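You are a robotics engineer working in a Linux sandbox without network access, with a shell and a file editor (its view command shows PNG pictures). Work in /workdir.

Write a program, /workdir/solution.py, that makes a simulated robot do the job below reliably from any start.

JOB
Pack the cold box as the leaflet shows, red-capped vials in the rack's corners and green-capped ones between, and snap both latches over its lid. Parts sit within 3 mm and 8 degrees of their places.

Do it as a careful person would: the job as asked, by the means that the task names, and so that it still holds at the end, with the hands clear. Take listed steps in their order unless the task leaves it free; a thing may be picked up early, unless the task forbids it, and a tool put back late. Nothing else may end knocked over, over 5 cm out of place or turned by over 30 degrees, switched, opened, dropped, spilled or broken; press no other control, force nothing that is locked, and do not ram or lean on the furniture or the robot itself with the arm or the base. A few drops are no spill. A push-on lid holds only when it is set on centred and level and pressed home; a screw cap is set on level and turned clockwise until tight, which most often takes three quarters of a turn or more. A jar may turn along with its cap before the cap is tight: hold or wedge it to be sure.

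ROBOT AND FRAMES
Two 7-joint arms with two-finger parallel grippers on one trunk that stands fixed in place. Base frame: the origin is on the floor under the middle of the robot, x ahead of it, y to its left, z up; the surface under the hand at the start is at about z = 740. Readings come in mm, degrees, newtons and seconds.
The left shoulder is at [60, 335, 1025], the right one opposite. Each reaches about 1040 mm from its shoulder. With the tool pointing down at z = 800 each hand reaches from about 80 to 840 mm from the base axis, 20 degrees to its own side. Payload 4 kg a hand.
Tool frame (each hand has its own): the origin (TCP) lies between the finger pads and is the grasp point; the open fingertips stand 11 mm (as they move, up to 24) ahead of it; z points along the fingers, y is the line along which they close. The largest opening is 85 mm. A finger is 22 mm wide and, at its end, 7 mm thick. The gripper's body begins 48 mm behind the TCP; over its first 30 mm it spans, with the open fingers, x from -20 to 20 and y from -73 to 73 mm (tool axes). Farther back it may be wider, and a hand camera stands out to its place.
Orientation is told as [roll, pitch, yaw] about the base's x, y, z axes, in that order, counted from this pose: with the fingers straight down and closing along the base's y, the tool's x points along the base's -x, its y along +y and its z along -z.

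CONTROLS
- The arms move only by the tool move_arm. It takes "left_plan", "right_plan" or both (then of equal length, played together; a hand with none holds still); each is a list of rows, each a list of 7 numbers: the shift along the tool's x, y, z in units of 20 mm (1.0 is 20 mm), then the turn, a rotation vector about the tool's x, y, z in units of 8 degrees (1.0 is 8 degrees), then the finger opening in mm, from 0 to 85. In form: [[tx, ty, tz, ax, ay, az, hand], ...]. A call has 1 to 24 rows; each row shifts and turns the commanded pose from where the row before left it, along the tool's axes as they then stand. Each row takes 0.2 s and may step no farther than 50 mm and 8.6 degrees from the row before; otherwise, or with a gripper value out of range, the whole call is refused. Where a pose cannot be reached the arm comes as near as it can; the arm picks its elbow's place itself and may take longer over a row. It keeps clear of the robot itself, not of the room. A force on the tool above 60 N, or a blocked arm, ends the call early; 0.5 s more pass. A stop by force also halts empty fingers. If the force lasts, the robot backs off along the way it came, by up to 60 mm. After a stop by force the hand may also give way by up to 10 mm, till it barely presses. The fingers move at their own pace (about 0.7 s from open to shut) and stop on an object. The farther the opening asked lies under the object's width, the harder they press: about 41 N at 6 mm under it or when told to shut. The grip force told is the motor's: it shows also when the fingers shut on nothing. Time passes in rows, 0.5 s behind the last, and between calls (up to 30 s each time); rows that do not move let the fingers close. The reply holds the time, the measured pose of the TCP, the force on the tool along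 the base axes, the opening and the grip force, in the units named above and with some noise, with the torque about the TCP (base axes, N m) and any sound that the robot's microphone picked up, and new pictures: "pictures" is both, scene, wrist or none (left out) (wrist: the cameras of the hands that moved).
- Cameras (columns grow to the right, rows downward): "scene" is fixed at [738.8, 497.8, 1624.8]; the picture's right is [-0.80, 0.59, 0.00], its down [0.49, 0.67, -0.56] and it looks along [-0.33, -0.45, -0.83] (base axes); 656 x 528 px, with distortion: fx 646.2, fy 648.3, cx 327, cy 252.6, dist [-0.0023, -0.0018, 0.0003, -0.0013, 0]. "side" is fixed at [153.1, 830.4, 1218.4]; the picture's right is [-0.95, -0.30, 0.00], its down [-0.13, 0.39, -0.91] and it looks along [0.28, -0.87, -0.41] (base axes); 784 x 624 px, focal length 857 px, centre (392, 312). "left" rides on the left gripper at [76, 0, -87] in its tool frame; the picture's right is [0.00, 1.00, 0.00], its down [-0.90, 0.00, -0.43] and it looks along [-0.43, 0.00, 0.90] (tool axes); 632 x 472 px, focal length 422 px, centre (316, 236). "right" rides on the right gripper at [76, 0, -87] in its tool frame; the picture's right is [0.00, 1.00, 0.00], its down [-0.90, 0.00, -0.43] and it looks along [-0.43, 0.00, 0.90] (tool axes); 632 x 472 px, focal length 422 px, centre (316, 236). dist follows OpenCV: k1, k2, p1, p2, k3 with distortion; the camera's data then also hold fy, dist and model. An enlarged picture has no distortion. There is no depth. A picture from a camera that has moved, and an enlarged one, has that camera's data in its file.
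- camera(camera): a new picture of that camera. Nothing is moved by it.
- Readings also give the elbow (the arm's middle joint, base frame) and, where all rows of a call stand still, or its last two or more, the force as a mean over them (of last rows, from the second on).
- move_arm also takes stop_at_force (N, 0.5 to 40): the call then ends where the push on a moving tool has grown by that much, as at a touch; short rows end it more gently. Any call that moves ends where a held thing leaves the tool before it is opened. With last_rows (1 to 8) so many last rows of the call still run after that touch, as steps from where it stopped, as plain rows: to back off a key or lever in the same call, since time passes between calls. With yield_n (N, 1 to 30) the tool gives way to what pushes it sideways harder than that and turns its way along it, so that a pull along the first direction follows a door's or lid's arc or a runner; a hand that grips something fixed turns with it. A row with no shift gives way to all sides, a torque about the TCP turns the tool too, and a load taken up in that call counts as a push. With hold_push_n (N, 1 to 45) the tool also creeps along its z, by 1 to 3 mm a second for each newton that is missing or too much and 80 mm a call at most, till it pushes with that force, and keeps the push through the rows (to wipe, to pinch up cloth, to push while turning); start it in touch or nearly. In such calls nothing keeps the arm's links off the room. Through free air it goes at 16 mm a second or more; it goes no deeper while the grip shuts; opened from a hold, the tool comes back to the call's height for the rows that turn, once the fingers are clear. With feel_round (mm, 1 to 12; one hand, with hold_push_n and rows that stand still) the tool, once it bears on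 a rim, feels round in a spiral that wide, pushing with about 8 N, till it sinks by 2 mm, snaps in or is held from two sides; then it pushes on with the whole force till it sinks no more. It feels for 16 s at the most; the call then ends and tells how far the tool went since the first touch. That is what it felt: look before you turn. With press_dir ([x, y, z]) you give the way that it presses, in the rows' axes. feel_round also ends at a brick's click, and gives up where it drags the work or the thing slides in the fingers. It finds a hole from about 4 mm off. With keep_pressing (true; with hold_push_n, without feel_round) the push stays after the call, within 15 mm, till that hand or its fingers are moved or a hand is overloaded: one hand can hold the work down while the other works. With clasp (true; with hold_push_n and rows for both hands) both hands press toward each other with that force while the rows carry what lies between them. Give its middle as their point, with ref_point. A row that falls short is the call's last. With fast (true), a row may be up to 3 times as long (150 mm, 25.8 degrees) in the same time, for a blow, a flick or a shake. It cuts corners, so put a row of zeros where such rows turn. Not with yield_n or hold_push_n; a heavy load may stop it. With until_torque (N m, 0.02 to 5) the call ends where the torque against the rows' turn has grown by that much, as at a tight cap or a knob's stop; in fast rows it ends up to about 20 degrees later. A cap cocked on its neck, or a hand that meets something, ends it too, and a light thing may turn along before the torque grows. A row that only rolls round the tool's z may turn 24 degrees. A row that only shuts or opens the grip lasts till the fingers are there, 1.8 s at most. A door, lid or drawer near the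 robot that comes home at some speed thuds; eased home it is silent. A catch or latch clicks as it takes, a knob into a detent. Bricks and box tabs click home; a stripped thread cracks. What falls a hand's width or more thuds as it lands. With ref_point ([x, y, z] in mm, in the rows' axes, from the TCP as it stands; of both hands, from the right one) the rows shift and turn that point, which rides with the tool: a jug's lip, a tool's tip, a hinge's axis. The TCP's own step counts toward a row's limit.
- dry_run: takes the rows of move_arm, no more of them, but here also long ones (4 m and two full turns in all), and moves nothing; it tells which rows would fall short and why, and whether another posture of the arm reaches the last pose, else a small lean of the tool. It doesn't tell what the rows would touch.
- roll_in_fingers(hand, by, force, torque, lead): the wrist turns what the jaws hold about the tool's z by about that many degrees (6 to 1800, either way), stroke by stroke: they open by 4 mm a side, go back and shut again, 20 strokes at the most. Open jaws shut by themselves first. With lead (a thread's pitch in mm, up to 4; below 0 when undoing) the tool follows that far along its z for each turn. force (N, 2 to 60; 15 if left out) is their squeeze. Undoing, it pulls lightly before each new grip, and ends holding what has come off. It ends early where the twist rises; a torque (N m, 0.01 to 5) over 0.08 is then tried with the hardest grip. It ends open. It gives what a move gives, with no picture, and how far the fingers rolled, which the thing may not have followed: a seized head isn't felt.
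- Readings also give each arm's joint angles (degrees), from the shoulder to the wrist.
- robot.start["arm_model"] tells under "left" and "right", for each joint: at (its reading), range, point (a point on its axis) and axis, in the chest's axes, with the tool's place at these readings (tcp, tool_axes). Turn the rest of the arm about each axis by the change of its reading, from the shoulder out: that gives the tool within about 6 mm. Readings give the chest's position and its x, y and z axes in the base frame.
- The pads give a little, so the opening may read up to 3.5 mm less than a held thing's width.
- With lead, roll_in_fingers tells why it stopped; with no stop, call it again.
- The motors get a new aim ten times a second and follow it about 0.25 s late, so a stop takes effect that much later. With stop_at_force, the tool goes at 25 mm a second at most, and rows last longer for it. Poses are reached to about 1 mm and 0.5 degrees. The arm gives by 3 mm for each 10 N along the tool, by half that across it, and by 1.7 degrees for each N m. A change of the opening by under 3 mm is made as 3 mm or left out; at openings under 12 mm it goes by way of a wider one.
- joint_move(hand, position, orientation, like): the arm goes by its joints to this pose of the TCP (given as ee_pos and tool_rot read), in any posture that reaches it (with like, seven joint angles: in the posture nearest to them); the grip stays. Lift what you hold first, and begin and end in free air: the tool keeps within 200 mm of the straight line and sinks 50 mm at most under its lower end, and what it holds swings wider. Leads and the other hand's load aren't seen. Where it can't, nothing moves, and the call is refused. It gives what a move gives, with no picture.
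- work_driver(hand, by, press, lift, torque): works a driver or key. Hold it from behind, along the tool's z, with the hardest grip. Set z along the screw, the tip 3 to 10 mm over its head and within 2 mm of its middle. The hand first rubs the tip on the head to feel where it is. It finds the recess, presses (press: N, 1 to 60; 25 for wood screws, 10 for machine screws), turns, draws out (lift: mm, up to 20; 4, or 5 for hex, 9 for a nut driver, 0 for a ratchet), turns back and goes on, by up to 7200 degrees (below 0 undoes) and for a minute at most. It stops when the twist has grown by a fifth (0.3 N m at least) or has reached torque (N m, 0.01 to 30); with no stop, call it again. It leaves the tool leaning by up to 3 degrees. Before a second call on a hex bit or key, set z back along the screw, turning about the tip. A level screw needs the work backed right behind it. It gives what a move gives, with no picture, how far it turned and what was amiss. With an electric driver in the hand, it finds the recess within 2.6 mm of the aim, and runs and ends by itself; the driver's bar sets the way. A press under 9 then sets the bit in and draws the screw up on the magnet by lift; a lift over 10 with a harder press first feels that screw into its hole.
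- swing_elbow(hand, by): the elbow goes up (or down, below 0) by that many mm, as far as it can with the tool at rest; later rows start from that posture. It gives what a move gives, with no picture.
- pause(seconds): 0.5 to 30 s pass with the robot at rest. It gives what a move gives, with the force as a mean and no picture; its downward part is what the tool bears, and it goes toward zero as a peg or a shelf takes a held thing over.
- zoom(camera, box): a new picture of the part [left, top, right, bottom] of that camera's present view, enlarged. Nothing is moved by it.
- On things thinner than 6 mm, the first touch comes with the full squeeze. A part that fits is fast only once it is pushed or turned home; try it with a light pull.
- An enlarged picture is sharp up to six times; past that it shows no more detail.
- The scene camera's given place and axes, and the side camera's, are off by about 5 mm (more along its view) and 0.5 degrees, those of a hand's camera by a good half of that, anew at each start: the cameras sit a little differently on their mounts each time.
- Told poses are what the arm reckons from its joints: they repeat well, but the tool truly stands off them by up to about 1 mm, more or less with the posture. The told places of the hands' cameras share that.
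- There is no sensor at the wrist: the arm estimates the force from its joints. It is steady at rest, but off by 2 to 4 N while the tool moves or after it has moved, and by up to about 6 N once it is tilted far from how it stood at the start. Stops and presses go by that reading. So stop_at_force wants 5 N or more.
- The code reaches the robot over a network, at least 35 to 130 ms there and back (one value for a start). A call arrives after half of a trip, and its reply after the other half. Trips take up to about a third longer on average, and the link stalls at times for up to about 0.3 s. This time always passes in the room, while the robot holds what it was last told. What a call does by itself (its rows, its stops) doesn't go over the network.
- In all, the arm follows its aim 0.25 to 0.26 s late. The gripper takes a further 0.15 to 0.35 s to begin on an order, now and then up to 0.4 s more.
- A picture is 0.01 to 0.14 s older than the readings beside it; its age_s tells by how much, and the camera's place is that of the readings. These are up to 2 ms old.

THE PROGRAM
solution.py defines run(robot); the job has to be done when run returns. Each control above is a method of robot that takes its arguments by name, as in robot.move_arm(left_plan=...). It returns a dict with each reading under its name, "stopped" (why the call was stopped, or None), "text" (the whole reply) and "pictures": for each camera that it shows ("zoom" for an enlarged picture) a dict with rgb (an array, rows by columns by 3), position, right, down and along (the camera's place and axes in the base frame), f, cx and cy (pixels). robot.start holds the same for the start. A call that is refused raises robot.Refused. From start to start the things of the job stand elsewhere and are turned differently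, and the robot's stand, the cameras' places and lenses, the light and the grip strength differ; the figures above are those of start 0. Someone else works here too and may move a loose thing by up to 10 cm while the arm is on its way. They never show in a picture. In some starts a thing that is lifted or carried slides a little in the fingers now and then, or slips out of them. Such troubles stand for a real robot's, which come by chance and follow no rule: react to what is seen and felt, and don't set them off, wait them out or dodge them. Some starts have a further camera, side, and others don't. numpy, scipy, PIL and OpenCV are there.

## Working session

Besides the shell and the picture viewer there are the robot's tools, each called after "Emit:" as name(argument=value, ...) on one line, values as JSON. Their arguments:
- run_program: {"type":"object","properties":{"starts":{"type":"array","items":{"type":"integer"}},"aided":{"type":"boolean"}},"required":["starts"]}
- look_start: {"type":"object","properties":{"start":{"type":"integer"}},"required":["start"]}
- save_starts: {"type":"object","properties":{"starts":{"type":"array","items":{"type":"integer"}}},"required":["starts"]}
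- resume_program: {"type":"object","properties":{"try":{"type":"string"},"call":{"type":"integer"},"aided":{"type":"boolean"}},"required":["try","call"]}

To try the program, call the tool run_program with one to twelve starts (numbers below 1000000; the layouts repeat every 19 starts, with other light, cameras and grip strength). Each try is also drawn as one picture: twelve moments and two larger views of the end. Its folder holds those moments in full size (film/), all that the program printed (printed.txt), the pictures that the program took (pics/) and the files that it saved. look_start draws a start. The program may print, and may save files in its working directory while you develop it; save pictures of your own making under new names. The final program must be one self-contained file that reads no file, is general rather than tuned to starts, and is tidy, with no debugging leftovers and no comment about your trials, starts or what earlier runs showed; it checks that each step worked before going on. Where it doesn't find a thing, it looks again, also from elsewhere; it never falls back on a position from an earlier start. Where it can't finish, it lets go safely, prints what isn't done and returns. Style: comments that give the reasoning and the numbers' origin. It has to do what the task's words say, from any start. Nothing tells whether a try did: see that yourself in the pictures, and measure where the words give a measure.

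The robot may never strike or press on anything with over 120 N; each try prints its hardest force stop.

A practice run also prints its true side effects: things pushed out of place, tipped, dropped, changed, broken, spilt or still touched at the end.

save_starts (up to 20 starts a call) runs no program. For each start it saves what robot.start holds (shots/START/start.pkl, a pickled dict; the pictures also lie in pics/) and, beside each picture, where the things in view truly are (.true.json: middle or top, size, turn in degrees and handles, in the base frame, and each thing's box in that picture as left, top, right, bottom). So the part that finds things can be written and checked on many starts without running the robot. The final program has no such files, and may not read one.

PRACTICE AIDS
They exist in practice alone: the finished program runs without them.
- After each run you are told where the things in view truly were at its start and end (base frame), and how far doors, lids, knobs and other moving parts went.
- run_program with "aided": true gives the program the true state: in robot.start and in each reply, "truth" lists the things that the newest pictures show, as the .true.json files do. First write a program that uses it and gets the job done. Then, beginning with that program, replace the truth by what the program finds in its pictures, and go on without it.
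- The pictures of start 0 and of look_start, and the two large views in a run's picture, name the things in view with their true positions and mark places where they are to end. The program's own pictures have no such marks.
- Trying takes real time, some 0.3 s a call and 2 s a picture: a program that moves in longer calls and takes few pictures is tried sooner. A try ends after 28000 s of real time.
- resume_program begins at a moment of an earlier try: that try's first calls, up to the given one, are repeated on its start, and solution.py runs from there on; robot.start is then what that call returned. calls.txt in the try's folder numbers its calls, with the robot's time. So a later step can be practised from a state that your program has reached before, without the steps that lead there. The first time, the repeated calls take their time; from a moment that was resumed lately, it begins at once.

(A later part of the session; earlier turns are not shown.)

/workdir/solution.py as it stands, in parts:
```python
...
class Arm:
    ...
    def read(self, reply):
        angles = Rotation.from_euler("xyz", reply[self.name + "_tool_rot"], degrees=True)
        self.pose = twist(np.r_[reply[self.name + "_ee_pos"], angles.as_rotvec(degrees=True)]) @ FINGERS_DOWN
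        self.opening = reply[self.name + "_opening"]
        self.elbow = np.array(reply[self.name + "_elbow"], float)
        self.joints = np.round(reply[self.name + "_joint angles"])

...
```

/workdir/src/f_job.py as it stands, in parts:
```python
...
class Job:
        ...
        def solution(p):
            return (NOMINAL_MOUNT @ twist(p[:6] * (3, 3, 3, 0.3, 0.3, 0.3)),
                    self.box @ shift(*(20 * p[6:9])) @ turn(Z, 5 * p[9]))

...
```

```bash
cd /workdir; sed -n 820,1260p solution.py
```

```text
            for row, local, world, room, merit, mark in zip(rows.clip(low, high), *tools(rows), *judge(rows))
            if room > -2.5 and merit.max() >= 0]


def plan_grasps(kind, pose, blocks, ground, reaches):
    """Ways to take a part however it lies, best first."""
    blocks = [near for near in blocks if gap(pose[:3, 3], [near]) < 300]
    grasps = [grasp for pinch in pinches(kind) for grasp in grasps_on(pinch, kind, pose, blocks, ground, reaches)]
    return sorted(grasps, key=lambda grasp: -grasp.mark)


def bare_mat(views, box, vacated):
    """A function that tells for points how much bare mat the views show round them.
    Where a part was taken from (kind: pose) there is room for it again, even if it can't be seen."""
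    corner, cell = np.array([-320, -460]), 2.0
    xs, ys = corner[:, None, None] + cell * np.indices((240, 500))
    grid = apply(box, np.dstack([xs, ys, np.zeros_like(xs)]))
    bare = np.any([view.sees(grid) & (sample(view.channel("mat"), view.project(grid)) > 0.5) for view in views], 0)
    for kind, pose in vacated.items():
        bare |= norm(grid - pose[:3, 3], axis=-1) < kind.size + 14
    room = cell * cv2.distanceTransform(np.uint8(bare), cv2.DIST_L2, 5)

    def room_at(points):
        cells = (apply(inv(box), points)[..., :2] - corner) / cell
        return map_coordinates(room, np.moveaxis(cells, -1, 0), order=0)

    return room_at

# ---------------------------------------------------------------- one arm

# The hand camera's nominal place in the tool frame: 25.5 degrees off the fingers' direction.
NOMINAL_MOUNT = shift(76, 0, -87) @ turn(Y, -25.5) @ turn(Z, 90)


def pose_to_see(point, yaw, lean, distance):
    """The hand's pose that shows the point in the free part of the picture, above the fingers."""
    tool = hand(yaw, lean)
    ray = tool[:3, :3] @ (-0.3, 0, 0.954)
    return shift(*(point - distance * ray - apply(tool, NOMINAL_MOUNT[:3, 3]))) @ tool


class Arm:
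    def __init__(self, robot, name):
        self.robot, self.name = robot, name
        self.side = 1 if name == "left" else -1
        self.shoulder = np.array([60, 335 * self.side, 1025.0])
        self.mount = NOMINAL_MOUNT
        self.gains = white_balance(robot.start["pictures"][name]["rgb"])
        self.box = None         # the box's pose as this arm reckons it; the arms differ by a mm or two
        self.order = 85.0       # the opening last asked for
        self.holding = None     # the kind of part in the fingers,
        self.held = None        # its pose in the tool frame,
        self.width = None       # its width between them,
        self.berth = None       # and a pose in which it can be put down
        self.heard = []         # what the microphone has picked up
        self.read(robot.start)

    @property
    def load(self):
        """The pose of the part in the fingers."""
        return self.pose @ self.held

    def read(self, reply):
        angles = Rotation.from_euler("xyz", reply[self.name + "_tool_rot"], degrees=True)
        self.pose = twist(np.r_[reply[self.name + "_ee_pos"], angles.as_rotvec(degrees=True)]) @ FINGERS_DOWN
        self.opening = reply[self.name + "_opening"]
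        self.elbow = np.array(reply[self.name + "_elbow"], float)
        self.joints = np.round(reply[self.name + "_joint angles"])

    # ------------------------------------------------------------ where it can go

    def to_wrist(self, pose):
        """From the shoulder to the wrist, which lies 310 mm behind the TCP."""
        return pose[..., :3, 3] - 310 * pose[..., :3, 2] - self.shoulder

    def heading(self, pose):
        wrist = self.to_wrist(pose)
        return np.degrees(np.arctan2(wrist[..., 1], wrist[..., 0]))

    def yaw(self, pose):
        """The pose's yaw, counted without passing the last joint's stop. With the elbow up,
        that stop is where the camera's side faces the shoulder."""
        return self.heading(pose) + (yaw_of(pose) - self.heading(pose)) % 360

    def reaches(self, pose, rise=0.0, spare=0.0):
        """Whether it can be at the pose, and `rise` above it. By the arm's model the wrist can be
        243 to 735 mm from the shoulder."""
        lengths = norm([self.to_wrist(pose), self.to_wrist(pose) + rise * Z], axis=-1)
        return (abs(lengths - 490) < 235 - spare).all(0) & (abs(self.yaw(pose) - self.heading(pose) - 180) < 160)

    def between(self, start, goal, step):
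        """Poses a row apart: a straight line, turning the way the wrist can go (a row's limit is 8.6)."""
        yaws = self.yaw(start), self.yaw(goal)
        first, last = (turn(Z, -yaw) @ shift(*-pose[:3, 3]) @ pose for yaw, pose in zip(yaws, (start, goal)))
        lean, way = untwist(inv(first) @ last)[3:], goal[:3, 3] - start[:3, 3]
        count = max(1, math.ceil(norm(way) / step), math.ceil((abs(yaws[1] - yaws[0]) + norm(lean)) / 8.2))
        return [shift(*(start[:3, 3] + way * t)) @ turn(Z, yaws[0] + (yaws[1] - yaws[0]) * t) @ first @ turn(lean, t)
                for t in np.arange(1, count + 1) / count]

    def rows(self, poses):
        """The plan that leads through the poses, in the robot's units of 20 mm and 8 degrees."""
        steps = [untwist(inv(a) @ b) for a, b in zip([self.pose] + poses, poses)]
        return [[*map(float, step / (20, 20, 20, 8, 8, 8)), float(self.order)] for step in steps]

    def can_go(self, *goals):
        """Ask the robot whether its joints allow this way. Each leg gets its share of the 24 rows."""
        poses, share = [], 24 // len(goals)
        for start, goal in zip((self.pose, *goals), goals):
            leg = self.between(start, goal, 100)
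            poses += leg[::-math.ceil(len(leg) / share)][::-1]
        try:
            return "every row is in reach" in self.robot.dry_run(**{self.name + "_plan": self.rows(poses)})["text"]
        except self.robot.Refused:
            return False

    # ------------------------------------------------------------ moving

    def send(self, rows, **options):
        reply = self.robot.move_arm(**{self.name + "_plan": rows}, **options)
        self.read(reply)
        self.heard += [line for line in reply["text"].split("\n") if line.startswith("heard")]
        # The pads give by up to 3.5 mm; fingers that are shut farther than that are empty.
        if self.holding and self.opening < self.width - 5:
            kind, self.holding = self.holding, None
            raise Trouble(f"the {kind.name} left the fingers")
        return reply

    def move(self, *goals, step=40.0, touch=None):
        """Go through the poses. With `touch` (N) a contact ends it; gives whether it got there."""
        poses = []
        for goal in goals:
            # The arm follows 0.25 s late; a row's rest keeps it from cutting a corner.
            poses += poses[-1:] + self.between(poses[-1] if poses else self.pose, goal, step)
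        options = {"stop_at_force": touch} if touch else {}
        for first in range(0, len(poses), 24):
            stopped = self.send(self.rows(poses[first:first + 24]), **options)["stopped"]
            if stopped and self.holding:
                self.rest(3)    # if the part has left, the fingers need this long to show it
            if stopped and touch:
                return False
            if stopped:
                raise Trouble(f"the {self.name} arm was stopped: {stopped}")
        if not touch and not self.is_at(goals[-1]):
            self.rest()
            if not self.is_at(goals[-1]):
                raise Trouble(f"the {self.name} arm fell short of its aim")
        return True

    def is_at(self, goal):
        error = untwist(inv(self.pose) @ goal)
        return norm(error[:3]) < 8 and norm(error[3:]) < 4

    def rest(self, rows=1):
        self.send(self.rows([self.pose] * rows))

    def grip(self, opening):
        self.order = opening
        self.rest()

    def close_on(self, kind, width):
        """Shut the fingers; gives whether they stop at the part's width. If not, they open again."""
        opening = self.order
        self.grip(0)
        if abs(self.opening - width) < 4:
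            self.holding, self.width = kind, width
        else:
            self.grip(opening)
        return self.holding is not None

    def travel(self, goal, clear):
        """Go to the goal, crossing over with the TCP no lower than `clear`."""
        # Close to the shoulder the first joint may swing half round, and a steep lean may bend the
        # wrist through straight. Either moves the joints' stops to where `reaches` doesn't expect them.
        if abs(self.joints[0]) > 110 or self.joints[5] < 0:
            self.go_home()
        goals = [raised(self.pose, clear), raised(goal, clear), goal]
        goals = [pose for pose, last in zip(goals, [self.pose] + goals) if pose is goal or norm(pose - last) > 0.01]
        self.move(*goals, step=30 if self.holding else 45)
        # The elbow drifts as the hand turns; far to the side it could meet the room.
        if abs((self.elbow - self.shoulder) @ unit(np.cross(Z, self.to_wrist(self.pose)))) > 70:
            self.read(self.robot.swing_elbow(hand=self.name, by=200))

    def swing_to(self, goal, joints):
        """Go by the joints, into the posture nearest to these angles."""
        angles = Rotation.from_matrix((goal @ FINGERS_DOWN)[:3, :3]).as_euler("xyz", degrees=True)
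        self.read(self.robot.joint_move(hand=self.name, position=goal[:3, 3].tolist(),
                                        orientation=angles.tolist(), like=joints))
        if not self.is_at(goal):
            raise Trouble(f"the {self.name} arm did not get into its posture")

    def go_home(self):
        """Up as far as it can, and into the posture with the elbow on top, which the other moves start from."""
        self.send(self.rows(self.between(self.pose, raised(self.pose, 1130), 40)))
        self.swing_to(shift(470, 335 * self.side, 1130) @ hand(90 * self.side), [0, 15, 0, 75, 0, 90, 90])

    def settle(self, goal, point, tolerance=0.3):
        """Bring a point of the tool frame to where it would be at the goal. The joints stick
        and jump by about 0.5 mm, but the reading shows it, so correct until it is near enough."""
        for attempt in range(10):
            miss = apply(goal, point) - apply(self.pose, point)
            askew = norm(untwist(inv(self.pose) @ goal)[3:]) > 0.45 + 0.03 * attempt
            if norm(miss[:2]) < tolerance + 0.02 * attempt and abs(miss[2]) < 0.8 and not askew:
                break
            self.move(goal if askew else shift(*(0.8 * miss)) @ self.pose)

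    def feel_down(self):
        """The part in the fingers bears on an edge: feel round for the way in, and press it down lightly."""
        self.send(self.rows([self.pose] * 2), hold_push_n=8, feel_round=3, press_dir=(-self.pose[2, :3]).tolist())

    # ------------------------------------------------------------ its camera

    def view_of(self, picture):
        return View(picture, self.pose @ self.mount, self.gains, self.pose, finger_blocks(self.pose, self.opening, 1.5))

    def look(self):
        """A picture after a row's rest, so that it agrees with the reading."""
        return self.view_of(self.send(self.rows([self.pose]), pictures="wrist")["pictures"][self.name])

    def look_closer(self, view, points):
        """An enlarged picture of the points, from where the view was taken."""
        pixels, size = view.project(points), np.array(view.rgb.shape[1::-1])
        # No less than a sixth of the picture, since more enlargement shows no more.
        half = np.clip(np.max((pixels.max(0) - pixels.min(0)) / 2 / size), 0.085, 0.5) * size
        middle = np.clip((pixels.max(0) + pixels.min(0)) / 2, half, size - half)
        corners = [int(v) for v in np.r_[middle - half, middle + half]]
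        return self.view_of(self.robot.zoom(camera=self.name, box=corners)["pictures"]["zoom"])

# ---------------------------------------------------------------- where the parts go

# How a part is held: the hand's lean, and how far the pads stand off the part's axis to that side.
Hold = namedtuple("Hold", "lean offset")
UPRIGHT = Hold(0, 0)
# Where a part's way down narrows: the height above its seat, the play to each side there, and
# how far to keep outward.
Gap = namedtuple("Gap", "height play aside", defaults=(0,))


class Place:
    """arm:   the arm that fills it, the one on whose side such parts stand
    base:  the place of the part that carries it (None: the box)
    seat:  its pose on that
    gaps:  where its way down narrows, from the top
    short: how far above the seat the part is let go
    hold:  how the hand leans toward the box's middle, to stay off the wall
    """

    def __init__(self, kind, arm, base, seat, gaps, short, hold=UPRIGHT):
        self.kind, self.arm, self.base, self.seat = kind, arm, base, seat
        self.gaps, self.short, self.hold = gaps, short, hold
        self.filled = False

    def on(self, box):
        return (self.base.on(box) if self.base else box) @ self.seat

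    def outward(self, box):
        return box[:3, :3] @ unit(self.seat[:3, 3] * (1, 1, 0))

    def holds(self, box):
        """The ways to hold the part that the wrist allows here, each with the hand's yaw."""
        if self.hold is UPRIGHT:
            return {UPRIGHT: 90 * self.arm.side}
        yaw = math.degrees(math.atan2(*self.outward(box)[1::-1]))
        ways = {self.hold: yaw + 180, Hold(-self.hold.lean, -self.hold.offset): yaw}
        return {hold: yaw for hold, yaw in ways.items() if 25 < (yaw - self.arm.heading(box)) % 360 < 335}

    def has(self, box, pose):
        """Whether a part at this pose sits here, by the job's 3 mm and 8 degrees. Heights are
        seen less well than level positions."""
        return apart(pose, self.on(box)) < 3 and abs(pose[2, 3] - self.on(box)[2, 3]) < 4 and tilt_of(pose) < 8


def leaflet(left, right):
    """The places, in the leaflet's order."""
    # A pack keeps off the wall at the rim; past the ribs it keeps to it, since the wall can only guide.
    slot = Gap(RIM - FLOOR, 2.5, -2), Gap(POSTS - FLOOR, 1.2, -0.3), Gap(GUIDES - FLOOR, 0.9, 0.2)
    packs = [Place(PACK, left, None, turn(Z, yaw) @ shift(SLOT, 0, FLOOR), slot, 0, Hold(8, 4))
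             for yaw in (90, 0, 180, 270)]
    rack = Place(RACK, left, None, shift(z=FLOOR), (Gap(PACK.height, 3), Gap(GUIDES - FLOOR, 0.8)), 0)
    # A vial is let go 10 mm into its hole, before the fingers come down on the packs.
    vials = [Place(kind, arm, rack, shift(i * PITCH, j * PITCH, HOLE_FLOOR), [Gap(RACK_TOP - HOLE_FLOOR, 0.5)], 5, hold)
             for kind, arm, hold, holes in ((RED, right, Hold(15, 5), ((1, 1), (-1, 1), (-1, -1), (1, -1))),
                                            (GREEN, left, Hold(8, 0), ((1, 0), (0, 1), (-1, 0), (0, -1))))
             for i, j in holes]
    cover = Place(COVER, left, None, shift(z=POSTS), [Gap(RIM - POSTS, 1)], -0.5)
    logger = Place(LOGGER, right, cover, shift(z=PLATE), [Gap(RING_TOP - PLATE, 0.5)], -0.5)
    lid = Place(LID, right, None, shift(z=RIM - PLUG), [Gap(PLUG, 0.8)], -1)
    return [*packs, rack, *vials, cover, logger, lid]


def grasp_pose(kind, pose, yaw, hold):
    return (shift(*pose[:3, 3]) @ turn(Z, yaw) @ shift(hold.offset, 0, kind.tips) @ hand(0, hold.lean)
            @ shift(z=-fingertip(kind.width)))


def hang(kind, held):
    """How far a held part reaches from the TCP, whichever way the hand turns."""
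    return norm(apply(held, kind.body(3)), axis=1).max()


def squared(pose, ground):
    """A pose found for the box, with its x away from the robot."""
    return shift(*pose[:2, 3], ground) @ turn(Z, wrap(yaw_of(pose), 90))


# ---------------------------------------------------------------- the job

class Job:
    def __init__(self, robot):
        self.robot = robot
        self.left, self.right = self.arms = Arm(robot, "left"), Arm(robot, "right")
        self.active = self.left
        self.places = leaflet(self.left, self.right)
        self.unlatched = [self.right, self.left]
        self.box = None
        self.fixed = []                                # blocks for the room
        self.loose = {kind: [] for kind in PARTS}      # where the parts on the mat were last seen
        self.strays = []                               # (kind, pose) of parts that don't stand on it
        self.vacated = {}                              # where a part of each kind was last taken from
        self.overview = []                             # the latest views of the whole mat
        self.setbacks = 0                              # since the last step that worked

    def open_places(self, kind=None):
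        return [place for place in self.places if not place.filled and kind in (None, place.kind)]

    def contents(self, arm, margin=1.0, but=None):
        """Blocks for the box and what is packed in it."""
        return hollow(arm.box) + [part for place in self.places if place.filled and place is not but
                                  for part in place.kind.blocks(place.on(arm.box), margin)]

    def obstacles(self, arm, latches_from=0.0, but=None):
        """Blocks for everything known. For a hand that comes from above, the latches reach down to the mat."""
        parts = self.strays + [(kind, pose) for kind in PARTS for pose in self.loose[kind]]
        return (self.contents(arm, 0) + open_latches(arm.box, latches_from) + self.fixed
                + [part for kind, pose in parts if pose is not but for part in kind.blocks(pose, 0)])

    def above(self, below=25.0):
        """The TCP's height at which what hangs that far below it clears the box by 22 mm."""
        return self.box[2, 3] + RIM + 22 + below

    def park(self, arm):
        """Off to the arm's own side, out of the other's way."""
        x, y = np.clip(self.box[0, 3] - 70, 380, 520), self.box[1, 3] + 330 * arm.side
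        goal = shift(x, y, 1060) @ hand(90 * arm.side)
        if not arm.is_at(goal):
            arm.travel(goal, self.above())

    def has_room(self, arm, points, across=120):
        """Whether points lie on the arm's side, or so little across that it clears the parked one."""
        return apply(inv(self.box), points)[..., 1] * arm.side > -across

    def use(self, arm):
        """Only one arm works at a time; the other is parked."""
        self.park(self.right if arm is self.left else self.left)
        self.active = arm
        return arm

    def look_at(self, arm, point, distance, yaws, leans):
        """A view of the point, in the first of these ways that the arm can take; None if in none.
        After a setback the hand is turned a little differently, so that it doesn't see the same again."""
        for lean in leans:
            for yaw in yaws + RANDOM.uniform(-20, 20, len(yaws)) * (self.setbacks > 0):
                goal = pose_to_see(point, yaw, lean, distance)
                if arm.reaches(goal) and gap(apply(goal, gripper_points(85)), self.fixed).min() > 10:
                    arm.order = 85.0
                    arm.travel(goal, self.above())
                    return arm.look()
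        return None

    def look_down_on(self, arm, point, distance):
        """A view from straight above the point, or as nearly so as the arm can."""
        view = self.look_at(arm, point, distance, arm.side * np.array([90, 45, 135, 0, 180]), (15, 5, -5, -15))
        if view is None:
            raise Trouble(f"the {arm.name} arm cannot look at {np.round(point[:2])}")
        return view

    def look_round(self, arm, point):
        """Views of the point from three sides, each about 20 degrees off the vertical."""
        yaws = arm.heading(shift(*point)) + arm.side * np.add.outer([60, 160, 260], [0, -30, 30])
        views = [self.look_at(arm, point, 290, choice, (3, -8, 15)) for choice in yaws]
        return [view for view in views if view]

    # ------------------------------------------------------------ finding the box

    def find_box(self):
        """Roughly, from the fixed cameras or, failing that, by sweeping the left hand over the table."""
        ground = 748.0      # the table at about 740 and its mat; calibration measures it

        def views():
            for name in ("scene", "side"):
                if name in self.robot.start["pictures"]:
                    picture = self.robot.camera(camera=name)["pictures"][name]
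                    pose = shift(*picture["position"])
                    pose[:3, :3] = np.array([picture[axis] for axis in ("right", "down", "along")]).T
                    yield View(picture, pose, white_balance(picture["rgb"]))
            for x, y in ((520, 60), (480, -60), (380, 200), (560, 200), (380, 0)):
                self.left.move(shift(x, y, 1130) @ hand(90, 15))
                yield self.left.look()

        for view in views():
            for found in detect(view, BOX, ground, (520, 0), 420, doubt=4):
                self.box = squared(found.pose, ground)
                self.fixed = self.fixed or surroundings(self.box)
                return
        raise Trouble("the cold box was not found")

    def calibrate(self, arm):
        """Find the camera's true mount and the box's pose from four views of the liner's rim.
        The leans all bring the wrist toward the shoulder, so a far box stays in reach. The
        steps aside tell a rolled camera from a turned box."""
        stations = (90, 12, 270, 45), (10, -12, 240, 0), (90, 0, 235, -45), (180, 15, 235, 0)
        self.use(arm)
        for _ in range(3):
            views, poses = [], []
            for yaw, lean, distance, aside in stations:
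                goal = pose_to_see(apply(self.box, (0, 0, LINER)), yaw * arm.side, lean, distance)
                arm.travel(goal @ shift(y=-aside * arm.side), self.above())
                if not views:
                    arm.gains = white_balance(arm.look().picture["rgb"])
                view = arm.look()
                for found in detect(view, BOX, self.box[2, 3], self.box[:2, 3]):
                    self.box = squared(found.pose, self.box[2, 3])
                    views.append(view)
                    poses.append(fit(BOX, squared(found.pose, found.pose[2, 3]), [view], (3, 3, 3, 1, 1, 1), (2,)).pose)
            if len(views) == 4 and self.solve_mount(arm, views, poses):
                return
        raise Trouble(f"the {arm.name} camera could not be calibrated")

    def solve_mount(self, arm, views, poses):
        """The unknowns are the mount, the box's pose and each view's own small error, every one
        in units of how far it is expected to be off."""
        sightings = [sight(view, BOX, pose, 2) for view, pose in zip(views, poses)]

        def solution(p):
            return (NOMINAL_MOUNT @ twist(p[:6] * (3, 3, 3, 0.3, 0.3, 0.3)),
                    self.box @ shift(*(20 * p[6:9])) @ turn(Z, 5 * p[9]))

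        def residuals(p):
            mount, box = solution(p)
            for view, error in zip(views, p[10:].reshape(-1, 6)):
                view.pose = view.tool @ twist(error * (0.25, 0.25, 0.25, 0.05, 0.05, 0.05)) @ mount
            # An edge is found to 0.4 pixels; one that is much farther off is some other edge.
```

```bash
cd /workdir; sed -n 1260,1720p solution.py
```

```text
            # An edge is found to 0.4 pixels; one that is much farther off is some other edge.
            return np.r_[np.arcsinh(misses(sightings, box) / 0.4), p]

        solved = least_squares(residuals, np.zeros(10 + 6 * len(views)), method="lm", max_nfev=400)
        # Views that disagree mean that the box was moved between them.
        if abs(solved.x[10:]).max() > 5 or np.percentile(abs(solved.fun), 90) > 1.8:
            return False
        arm.mount, arm.box = solution(solved.x)
        self.box = arm.box
        return True

    def refit_box(self, arm, view, blocks=()):
        """Update the box's pose from a view; gives whether the box is in it where it was thought to be."""
        for far, reaches in ((2, (5, 2)), (8, (14, 7, 3, 2))):
            found = fit(BOX, arm.box, [view], level_leeway(BOX, far, 1), reaches, blocks=blocks)
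            if found.quality >= 0.7 and found.seen >= 20:
                arm.box = self.box = found.pose
                return True
        return False

    def follow_box(self, arm):
        """Measure the box anew, wherever it has been moved to; gives whether it could be seen."""
        for distance in (240, 390, 240):
            view = self.look_at(arm, apply(self.box, (0, 0, LINER)), distance, arm.side * np.array([90, 135]), (0, 15))
            if view and self.refit_box(arm, view):
                return True
            for found in detect(view, BOX, arm.box[2, 3], self.box[:2, 3]) if view else []:
                arm.box = self.box = squared(found.pose, arm.box[2, 3])
        return False

    # ------------------------------------------------------------ keeping count of the parts

    def note_parts(self, view):
        """Bring the list of loose parts up to date with a view; gives those seen in it."""
        blocks, seen = BOX.blocks(self.box), {}
        middle = view.eye + view.pose[:3, 2] * (self.box[2, 3] - view.eye[2]) / view.pose[2, 2]
        span = min(380, 0.9 * (view.eye[2] - self.box[2, 3]))
        for kind in PARTS:
            wanted = len(self.open_places(kind))
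            found = detect(view, kind, self.box[2, 3], middle, span, blocks) if wanted else []
            seen[kind] = [each.pose for each in found[:wanted]]
            # A part that this view doesn't show is still an obstacle, unless it has turned up elsewhere.
            rest = [pose for pose in self.loose[kind] if all(apart(pose, new) > 14 for new in seen[kind])]
            rest.sort(key=lambda pose: bool(view.sees(apply(pose, [(0, 0, kind.height)]), blocks, 20)[0]))
            self.loose[kind] = (seen[kind] + rest)[:wanted]
        return seen

    def forget(self, kind, pose):
        self.loose[kind] = [other for other in self.loose[kind] if apart(other, pose) > 14]

    def missing(self):
        return [kind for kind in PARTS if len(self.loose[kind]) < len(self.open_places(kind))]

    def take_stock(self):
        """Look the whole mat over afresh, then go after the parts that don't stand on it."""
        last = np.r_[self.active.pose[:2, 3], self.box[2, 3] + 30]
        self.loose, self.overview = {kind: [] for kind in PARTS}, []
        for arm in (self.right, self.left):
            self.follow_box(self.use(arm))
            for x, y in ((-120, 110), (-50, 290)):
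                self.overview.append(self.look_down_on(arm, apply(self.box, (x, y * arm.side, 0)), 390))
                self.note_parts(self.overview[-1])
        # Begin under where the hand last was. The other points lie in the box and round it, a search's width apart.
        points = apply(self.box, [(0, 0, 30)] + [(x, y, 30) for x in (-150, 40) for y in (-330, -130, 130, 330)])
        points, effort = [last] + sorted(points, key=lambda point: norm(point - last)), 0
        while points and self.missing() and effort < 16:
            point = points.pop(0)
            arm = self.arm_for(point, effort)
            views = self.look_round(arm, point)
            for view in views:
                self.note_parts(view)
            strays = self.find_strays(arm, views, point)
            if strays:
                kind, pose = self.retrieve(arm, strays)
                # A part may need two regrasps; a try that moved nothing uses the budget up faster.
                effort += 3 if any(pose is other for _, other in strays) else 1
                points[:0] = np.r_[kind.middle(pose)[:2], point[2]], point
        self.strays = [(kind, pose) for kind, pose in self.strays if kind in self.missing()]

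    def arm_for(self, point, turn_number):
        """The arm on the point's side; over the box, the arms take turns."""
        arms = [arm for arm in self.arms if self.has_room(arm, point, 70)]
        return self.use(arms[turn_number % len(arms)])

    def find_strays(self, arm, views, point):
        """The missing parts that lie near the point, the topmost first. One that has dropped
        into a place of its kind is done."""
        before, found = self.strays, []
        self.strays = [(kind, pose) for kind, pose in before if norm((kind.middle(pose) - point)[:2]) > 130]
        for kind in self.missing():
            for _ in range(len(self.open_places(kind)) - len(self.loose[kind])):
                likely = [place.on(arm.box) for place in self.open_places(kind)] + [p for k, p in before if k is kind]
                pose = find_fallen(kind, views, point, arm.box[2, 3], self.obstacles(arm, 50), likely)
                if pose is None:
                    break
                seated = [place for place in self.open_places(kind) if place.has(arm.box, pose)]
                if seated:
                    seated[0].filled = True
                else:
                    found.append((kind, pose))
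                    self.strays.append(found[-1])
        return sorted(found, key=lambda stray: -stray[0].middle(stray[1])[2])

    def retrieve(self, arm, strays):
        """Bring one of the strays to a free spot, upright or a step nearer to that; gives it with its new pose."""
        for kind, pose in strays:
            # Off the mat, a part lies 8 mm lower.
            blocks, ground = self.obstacles(arm, but=pose), min(arm.box[2, 3], apply(pose, kind.body(7))[:, 2].min())
            room_at = bare_mat(self.overview, self.box, self.vacated)
            grasps = plan_grasps(kind, pose, blocks, ground,
                                 lambda tools: arm.reaches(tools, 170) & self.has_room(arm, tools[:, :3, 3], 150))
            for grasp in grasps[:8]:
                clear = self.above(hang(kind, grasp.held))
                for berth in self.berths(arm, kind, grasp, blocks, room_at)[:4]:
                    over, down = raised(grasp.tool, clear), berth @ inv(grasp.held)
                    if not arm.can_go(over, grasp.tool, over, raised(down, clear), down):
                        continue
                    if not self.move_aside(arm, kind, grasp, berth):
                        return kind, pose
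                    self.strays = [stray for stray in self.strays if stray[1] is not pose]
                    self.strays += [(kind, berth)] * bool(tilt_of(berth) > 1)
                    return kind, berth
        return strays[0]

    def berths(self, arm, kind, grasp, blocks, room_at):
        """Poses on bare mat in which the part can be set down, and taken again; best first."""
        rest = righting(grasp.up)
        body = apply(rest, kind.body(7))
        rest = shift(*-np.r_[body[:, :2].mean(0), body[:, 2].min()]) @ rest
        hands = [inv(grasp.held)]
        if tilt_of(rest) > 1:
            # It has to lie so that the next grasp can stand it up: at 45 degrees over its top end.
            yaw, top = math.degrees(math.atan2(*rest[1::-1, 2])), apply(rest, (0, 0, kind.height)) + 15 * Z
            hands += [inv(rest) @ shift(*top) @ hand(*way) for way in ((yaw, 45), (yaw + 180, -45))]
        spots = arm.box @ twist([(x, y, 0, 0, 0, 0) for x in range(-300, 100, 10) for y in range(-420, 500, 10)])
        packer = self.open_places(kind)[0].arm
        spots = spots[(room_at(spots[:, :3, 3]) > 15) & packer.reaches(spots @ hand(90 * packer.side), 200)
                      & self.has_room(arm, spots[:, :3, 3], 105) & self.has_room(packer, spots[:, :3, 3], 105)]
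        poses = np.vstack([spots @ turn(Z, yaw) @ rest for yaw in range(0, 360, 30)])
        poses = poses[np.all([arm.reaches(poses @ tool, 200, 25) for tool in hands], 0)]
        room = room_at(apply(poses, kind.body(7))).min(1)
        # More than 25 mm of room is of no use; then a short way and a small turn decide.
        marks = (np.minimum(room, 25) - norm(poses[:, :3, 3] - grasp.tool[:3, 3], axis=1) / 50
                 - abs(arm.yaw(poses @ hands[0]) - arm.yaw(grasp.tool)) / 30 + RANDOM.random(len(poses)))
        poses = poses[room > 3][np.argsort(-marks[room > 3])]
        around = np.vstack([kind.body(7), *(apply(tool, gripper_points(grasp.width + 12)) for tool in hands)])
        for first in range(0, len(poses), 100):
            batch = poses[first:first + 100]
            batch = batch[gap(apply(batch, around), blocks).min(1) > 8]
            if len(batch):
                return batch[::5]
        return []

    def move_aside(self, arm, kind, grasp, berth):
        """Take a part with a planned grasp and set it down at the berth; gives whether the fingers got it."""
        arm.order = grasp.opening
        arm.travel(raised(grasp.tool, self.above()), self.above())
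        if arm.move(shift(z=20) @ grasp.tool, step=5, touch=8):
            arm.settle(shift(z=20) @ grasp.tool, (0, 0, fingertip(grasp.width)), 0.5)
            arm.move(shift(z=grasp.tool[2, 3] - arm.pose[2, 3]) @ arm.pose, step=3, touch=8)
        if arm.pose[2, 3] > grasp.tool[2, 3] + 8 or not arm.close_on(kind, grasp.width):
            arm.move(raised(arm.pose, self.above()), step=15)
            return False
        arm.held, arm.berth = inv(arm.pose) @ grasp.tool @ grasp.held, berth
        self.lift(arm)
        self.check_load(arm, arm.look(), TUMBLES[kind].edges)
        self.set_down(arm)
        return True

    def set_down(self, arm):
        """Put the held part down at its berth, by touch."""
        down, clear = arm.berth @ inv(arm.held), self.above(hang(arm.holding, arm.held))
        arm.travel(raised(down, clear), clear)
        if arm.move(shift(z=12) @ down, step=5, touch=8):
            arm.move(shift(z=-2) @ down, step=2, touch=7)
        self.let_go(arm, 12)

    def let_go(self, arm, wider):
        arm.holding = None
        arm.grip(min(85, arm.width + wider))
        arm.move(shift(z=15) @ arm.pose, raised(shift(z=30) @ arm.pose, self.above()), step=25)


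    # ------------------------------------------------------------ taking a part

    def best_grasp(self, arm, kind, pose, holds):
        """The hand's yaw and hold with the most room; of those with 12 mm, the one nearest to its
        present yaw. None if the part is hemmed in or out of reach."""
        yaws = yaw_of(pose) + np.array([0, 180]) if kind is PACK else np.arange(0, 360, 15)
        ways = [(yaw, hold) for hold in holds for yaw in yaws]
        tools = np.array([grasp_pose(kind, pose, *way) for way in ways])
        room = gap(apply(tools, gripper_points(kind.width + 12)), self.obstacles(arm, but=pose)).min(1)
        top = apply(pose, [(0, 0, kind.height)])
        in_sight = [not hidden(eye, top, BOX.blocks(self.box, 9))[0] for eye in (tools @ arm.mount)[:, :3, 3]]
        able = (room > 0) & in_sight & arm.reaches(tools, 130) & self.has_room(arm, top)
        marks = np.minimum(room, 12) - abs(arm.yaw(tools) - arm.yaw(arm.pose)) / 60 - 100 * ~able
        return ways[marks.argmax()] if able.any() else None

    def pick_up(self, arm, kind, pose, view, yaw, hold):
        """Close the fingers on the part that the view shows at this pose; gives whether they have it."""
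        arm.order = kind.width + 12     # 6 mm to spare on each side
        views, blocks = [view], BOX.blocks(self.box)
        # Someone may move it while the arm is on its way: look again from just above and from beside it.
        for rise in (kind.height - kind.tips + 22, 0):
            goal = shift(z=rise) @ grasp_pose(kind, pose, yaw, hold)
            if rise:
                arm.travel(goal, self.above())
            elif not arm.move(goal, step=5, touch=10):
                return False
            views.append(arm.look())
            found = fit(kind, pose, views[-1:], level_leeway(kind, 2), blocks=blocks)
            if found.quality < 0.5 or apart(found.pose, pose) > 5:
                return False
            pose = fit(kind, found.pose, views, level_leeway(kind, 2, 3), (3, 2), blocks=blocks).pose
        arm.settle(grasp_pose(kind, pose, yaw, hold), (0, 0, fingertip(kind.width)), 0.7)
        if not arm.close_on(kind, kind.width):
            return False
        self.forget(kind, pose)
        # Shutting has brought the part to the middle between the pads; it still stands upright.
        held = inv(arm.pose) @ pose
        arm.held, arm.berth = shift(y=-apply(held, (0, 0, kind.tips + 3))[1]) @ held, pose
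        found = fit(kind, arm.load, [arm.look()], level_leeway(kind, 1), (4, 2), blocks=blocks)
        arm.held = inv(arm.pose) @ found.pose
        return True

    def take(self, arm, kind, holds):
        """Get a part of this kind into the fingers; gives the hold. The one nearest to the box
        goes first, so that it isn't carried over the others."""
        failed = []
        for _ in range(7):
            known = sorted(self.loose[kind], key=lambda pose: apart(pose, self.box))
            if not known:
                raise Trouble(f"no {kind.name} stands within reach")
            handy = [pose for pose in known if sum(apart(pose, other) < 14 for other in failed) < 2
                     and self.best_grasp(arm, kind, pose, holds)]
            if handy:
                view = self.look_down_on(self.use(arm), handy[0][:3, 3], 270)
                seen = [pose for pose in self.note_parts(view)[kind] if apart(pose, handy[0]) < 60]
                if seen:
                    pose = min(seen, key=lambda pose: apart(pose, handy[0]))
                    way = self.best_grasp(arm, kind, pose, holds)
                    if way and self.pick_up(arm, kind, pose, view, *way):
                        return way[1]
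                    arm.move(raised(arm.pose, self.above()), step=25)
                    failed.append(pose)
                    continue
                failed.append(handy[0])
            else:
                # Hemmed in, out of reach or not quite upright: bring it to a better spot first.
                point = apply(known[0], (0, 0, 30))
                helper = self.arm_for(point, 0)
                self.forget(kind, known[0])
                self.strays.append((kind, known[0]))
                strays = self.find_strays(helper, self.look_round(helper, point), point)
                if strays:
                    self.retrieve(helper, strays)
                failed = []
            self.take_stock()
        raise Trouble(f"the {kind.name} could not be taken")

    def lift(self, arm):
        """Raise the held part above the box; one that lies under an open latch is drawn out first."""
        goals, side = [shift(z=12) @ arm.pose], apply(inv(arm.box), arm.load[:3, 3])[1]
        body, away = apply(arm.load, arm.holding.body(15)), arm.box[:3, 1] * np.sign(side)
        latches = open_latches(arm.box, 0)
        way = next(way for way in range(0, 200, 4) if abs(side) < 83 or gap(body + way * away, latches).min() > 7)
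        if way:
            goals.append(shift(*(way * away)) @ goals[0])
        arm.move(*goals, step=8)
        arm.move(shift(z=self.above(0) - apply(arm.load, arm.holding.body(3))[:, 2].min()) @ arm.pose, step=25)

    # ------------------------------------------------------------ putting it in

    def check_load(self, arm, view, edges=None):
        """See how the part lies in the fingers now. Between the pads it can slide two ways and
        turn two ways. The pose known so far is kept unless another explains clearly more edges."""
        kind = arm.holding
        if kind in CLOSE_UP:
            corners = [(x, y, z) for x in (-18, 18) for y in (-18, 18) for z in (-4, 40)]
            view = arm.look_closer(view, apply(arm.load, corners))
        pads = arm.pose @ shift(z=fingertip(arm.width) - 4)
        upright = pads[:3, :3].T @ arm.load[:3, 2]
        pads = pads @ turn(Y, math.degrees(math.atan2(upright[0], upright[2])))
        leeway = (3, 0.4, 3, 0.5, 4, 4 if kind.period else 0)
        options = dict(pivot=pads, blocks=self.contents(arm), edges=edges or CLOSE_UP.get(kind))
        best = still = fit(kind, arm.load, [view], np.zeros(6), (2,), **options)
        for x, tip in ((0, 0), (-3, 0), (3, 0), (0, -7), (0, 7), (-3, -7), (3, 7), (3, -7), (-3, 7)):
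            if best.quality > 0.85 and best.seen > 0.8 * still.shown:
                break
            slid = pads @ shift(x) @ turn(Y, tip) @ inv(pads) @ arm.load
            found = fit(kind, slid, [view], leeway, (8, 4, 2), **options)
            to_beat = best.quality * best.seen * (1.25 if best is still else 1)
            if found.quality > 0.6 and found.quality * found.seen > to_beat:
                best = found
        arm.held = inv(arm.pose) @ best.pose

    def measure_base(self, arm, base, view):
        """The rack and the cover have play in the box, so their holes and ring are measured anew."""
        found = fit(base.kind, base.on(arm.box), [view], level_leeway(base.kind, 0.7, 0.3), (5, 3, 2),
                    blocks=self.contents(arm, but=base) + arm.holding.blocks(arm.load),
                    edges=COVER.edges[:2] if base.kind is COVER else None)
        if found.quality > 0.6:
            base.seat = inv(arm.box) @ found.pose

    def seat_of(self, arm, place, yaw):
        """Where the held part belongs, turned so that the hand comes nearest to this yaw."""
        seat, period = place.on(arm.box), place.kind.period
        lacking = wrap(yaw - yaw_of(seat @ inv(arm.held)))
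        return seat @ turn(Z, lacking - wrap(lacking, period) if period else lacking)

    def lower(self, arm, place, seat, feel):
        """Let the part down to its seat, lining it up 3 mm above each narrow gap; gives whether it
        got there. With `feel`, a part that lands on an edge feels round for the way in."""
        def lacking():
            return arm.load[2, 3] - seat[2, 3] - place.short

        # The force reading is off by up to 4 N while the arm moves, so 7 or 8 N is a touch.
        for narrows in place.gaps:
            goal = shift(*(narrows.aside * place.outward(arm.box) + (narrows.height + 3) * Z)) @ seat @ inv(arm.held)
            if not arm.move(goal, step=5, touch=8):
                break
            arm.settle(goal, arm.held[:3, 3], narrows.play / 2)
        else:
            arm.move(shift(z=-lacking()) @ arm.pose, step=3, touch=7)
        if feel and lacking() > 3:
            arm.feel_down()
            if lacking() < -1:
                arm.move(shift(z=-lacking()) @ arm.pose, step=3)
        return lacking() <= 3

    def put(self, arm, place, yaw):
        """Carry the held part over its place, measure everything from there, and let it down."""
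        self.lift(arm)
        arm.berth = shift(*(arm.load - arm.berth)[:2, 3]) @ arm.berth
        # A pack leaves its holder behind, which is no place to set anything down.
        if place.kind is not PACK:
            self.vacated[place.kind] = arm.berth
        for attempt in range(4):
            hover = raised(self.seat_of(arm, place, yaw), self.above(0)) @ inv(arm.held)
            arm.travel(hover, hover[2, 3])
            view = arm.look()
            self.check_load(arm, view)
            if place.kind not in (COVER, LID) and not self.refit_box(arm, view, place.kind.blocks(arm.load)):
                raise Trouble("the box is not where it was")
            if place.base:
                self.measure_base(arm, place.base, view)
            if self.lower(arm, place, self.seat_of(arm, place, yaw), attempt > 1):
                # The fingers open only as far as the neighbours leave room.
                return self.let_go(arm, 4.5)
            arm.move(raised(arm.pose, hover[2, 3]), step=15)
        raise Trouble(f"the {place.kind.name} did not go in")

    def fill(self, place):
        """One step of the leaflet: take the part, put it in, and see that it sits."""
        arm, kind = self.use(place.arm), place.kind
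        # Cover and lid hide the box when they are over it, so it is measured before they are taken.
        if kind in (COVER, LID) and not self.follow_box(arm):
            raise Trouble("the box was not seen")
        holds = place.holds(self.box)
        self.put(arm, place, holds[self.take(arm, kind, holds)])
        view = arm.look()
        found = fit(kind, place.on(arm.box), [view], level_leeway(kind, 1, 2), (5, 3, 2), blocks=self.contents(arm))
        # Down in the box, half of a part's outline may be lost in shadow; an empty place has next to none.
        if found.quality < 0.35 or not place.has(arm.box, found.pose):
            raise Trouble(f"the {kind.name} does not sit in its place")
        place.filled = True

    # ------------------------------------------------------------ the latches

    def snap_latch(self, arm):
        """Swing the latch on the arm's side up with shut fingers; past 75 degrees it snaps over
        by itself. It counts as shut once it was heard to click."""
        def corner_at(outward, up):
            # The fingers point at the box, 25 degrees down; this is their upper front corner.
            # They are rolled by 15 degrees to keep the last joint off its stop.
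            return (arm.box @ shift(0, arm.side * outward, up) @ hand(90 * arm.side, 65) @ turn(Z, -15 * arm.side)
                    @ shift(-11, 0, -fingertip(0)))

        def toward(angle):
            return np.array([math.cos(math.radians(angle)), math.sin(math.radians(angle))])

        # The lip rides 10 mm behind that corner, on its own arc: pushed straight up it would jam.
        arc = [HINGE + LIP * toward(a) - 10 * toward(max(a, 25)) for a in np.linspace(-56, 84, 15)]
        lid = self.places[-1]
        self.park(self.use(arm))
        # In this posture the elbow stays high, and away from the wall.
        arm.swing_to(corner_at(152, 230), [0, 38, 22, 100, -68, 92, 128])
        arm.order, arm.heard = 0.0, []
        for _ in range(3):
            arm.move(corner_at(160, 165))
            view = arm.look()
            found = fit(LID, lid.on(arm.box), [view], level_leeway(LID, 3, 0.5), (8, 4, 2))
            if found.quality > 0.6:
                arm.box = self.box = found.pose @ inv(lid.seat)
            if arm.move(corner_at(152, 41), corner_at(105, 41), step=8, touch=15):
                arm.send(arm.rows([corner_at(*point) for point in arc]), stop_at_force=20)
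            if any("click" in sound for sound in arm.heard):
                self.unlatched.remove(arm)
            _, _, up = apply(inv(arm.box) @ arm.pose, (11, 0, fingertip(0)))
            arm.move(corner_at(155, up), corner_at(155, 150), step=15)
            if arm not in self.unlatched:
                break
        arm.go_home()

    # ------------------------------------------------------------ the whole

    def stand_back(self):
        """Put down what is still held, and lift the hands clear."""
        for arm in self.arms:
            if arm.holding:
                self.set_down(arm)
            if self.box is not None and arm.pose[2, 3] < self.above() - 2:
                arm.move(raised(arm.pose, self.above()), step=5, touch=15)

    def work(self):
        """Do what is still to do. After a setback it starts over from what the cameras then show."""
        self.stand_back()
        if any(arm.box is None for arm in self.arms):
            for arm in self.arms:
                arm.go_home()
            self.find_box()
            for arm in self.arms:
                self.calibrate(arm)
        if self.open_places():
            self.take_stock()
        while self.open_places():
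            self.fill(self.open_places()[0])
            self.setbacks = 0
        for arm in list(self.unlatched):
            self.snap_latch(arm)
        if self.unlatched:
            raise Trouble("a latch did not click")

    def give_up(self):
        """Leave the hands empty and clear, and tell what is left to do."""
        def clear(arm):
            arm.go_home()
            if arm.holding:
                arm.move(shift(z=-400) @ arm.pose, step=5, touch=8)
                self.let_go(arm, 12)

        for step in (self.stand_back, lambda: clear(self.left), lambda: clear(self.right)):
            try:
                step()
            except (Trouble, self.robot.Refused) as trouble:
                print("While standing back:", trouble)
        undone = [place.kind.name for place in self.open_places()] + [arm.name + " latch" for arm in self.unlatched]
        print("Not done:", ", ".join(undone) or "clearing the hands")


def run(robot):
    """Work until the job is done, or until five setbacks in a row show that it can't be."""
    job = Job(robot)
    while job.setbacks < 5:
        try:
            return job.work()
        except (Trouble, robot.Refused) as trouble:
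            job.setbacks += 1
            print("Setback:", trouble)
    job.give_up()
```

```bash
cd /workdir; grep -n -A4 "raised(shift(z=30) @ arm.pose, self.above()), step=25)" src/f_job.py; tail -15 src/f_job.py; cat build.py
```

```text
408:        arm.move(shift(z=15) @ arm.pose, raised(shift(z=30) @ arm.pose, self.above()), step=25)
409-
410-    def keep(self, arm, view, tag, **more):  #DBG
411-        DBG.keep(tag, view, kind=arm.holding and arm.holding.name, held=arm.held, box=arm.box, packed={k.name: [p.on(np.eye(4)) for p in self.places if p.filled and p.kind is k] for k in PARTS}, loose={k.name: v for k, v in self.loose.items()}, arm=arm.name, **more)  #DBG
412-
        undone = [place.kind.name for place in self.open_places()] + [arm.name + " latch" for arm in self.unlatched]
        print("Not done:", ", ".join(undone) or "clearing the hands")


def run(robot):
    """Work until the job is done, or until five setbacks in a row show that it can't be."""
    job = Job(robot)
    while job.setbacks < 5:
        try:
            return job.work()
        except (Trouble, robot.Refused) as trouble:
            job.setbacks += 1
            print("Setback:", trouble)
            DBG.log("SETBACK", trouble, job.active.pose[:3, 3], None if job.box is None else apply(inv(job.box), job.active.pose[:3, 3]))  #DBG
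    job.give_up()
"""build.py [final] : join src/*.py into solution.py"""
import glob,sys,re
final='final' in sys.argv
text=''.join(open(f).read() for f in sorted(glob.glob('/workdir/src/[a-z]_*.py')) if not(final and 'debug' in f))
if final: text=''.join(l for l in text.splitlines(True) if '#DBG' not in l)
for extra in sys.argv[1:]:
    if extra.endswith('.py'): text+=open(extra).read()
compile(text,'solution.py','exec'); open('/workdir/solution.py','w').write(text)
```

```bash
cd /workdir; python3 - <<'E'
p='src/f_job.py'; s=open(p).read()
s=s.replace("""step=25)

    def keep(self, arm, view, tag, **more):  #DBG""","""step=25)
    #DBG
    def keep(self, arm, view, tag, **more):  #DBG""")
s=s.replace("""        except (Trouble, robot.Refused) as trouble:
            job.setbacks += 1
""","""        except (Trouble, robot.Refused, ValueError) as trouble:     # the last: a fit with nothing to go on
            job.setbacks += 1
""")
open(p,'w').write(s)
E
python3 build.py final; grep -c DBG solution.py; awk 'length>120' solution.py | wc -l; grep -n -B2 -A2 -E "^\s*$" solution.py | head -0; python3 - <<'E'
import re
s=open('/workdir/solution.py').read()
print([s[:m.start()].count('\n') for m in re.finditer(r'\n\n\n    ',s)], [s[:m.start()].count('\n') for m in re.finditer(r'[^\n]\n\n# -----',s)])
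E
tail -14 solution.py
```

```text
0
0
[] [189, 383, 845, 1044]
        undone = [place.kind.name for place in self.open_places()] + [arm.name + " latch" for arm in self.unlatched]
        print("Not done:", ", ".join(undone) or "clearing the hands")


def run(robot):
    """Work until the job is done, or until five setbacks in a row show that it can't be."""
    job = Job(robot)
    while job.setbacks < 5:
        try:
            return job.work()
        except (Trouble, robot.Refused, ValueError) as trouble:     # the last: a fit with nothing to go on
            job.setbacks += 1
            print("Setback:", trouble)
    job.give_up()
```

```bash
cd /workdir; cat > /tmp/patch_build.py <<'E'
p='/workdir/build.py'; s=open(p).read()
s=s.replace("for extra in sys.argv[1:]:","text=re.sub(r'([^\\n])\\n\\n(# -{60})',r'\\1\\n\\n\\n\\2',text)\nfor extra in sys.argv[1:]:")
open(p,'w').write(s)
E
python3 /tmp/patch_build.py; python3 build.py final; python3 - <<'E'
import re
s=open('/workdir/solution.py').read()
print([s[:m.start()].count('\n') for m in re.finditer(r'[^\n]\n\n# -----',s)], len(s.splitlines()))
E
md5sum solution.py; cp solution.py /workdir/solution_final_candidate.py
```

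```text
[] 1722
ee2f93f40c48f83be5633201a5082172  solution.py
```

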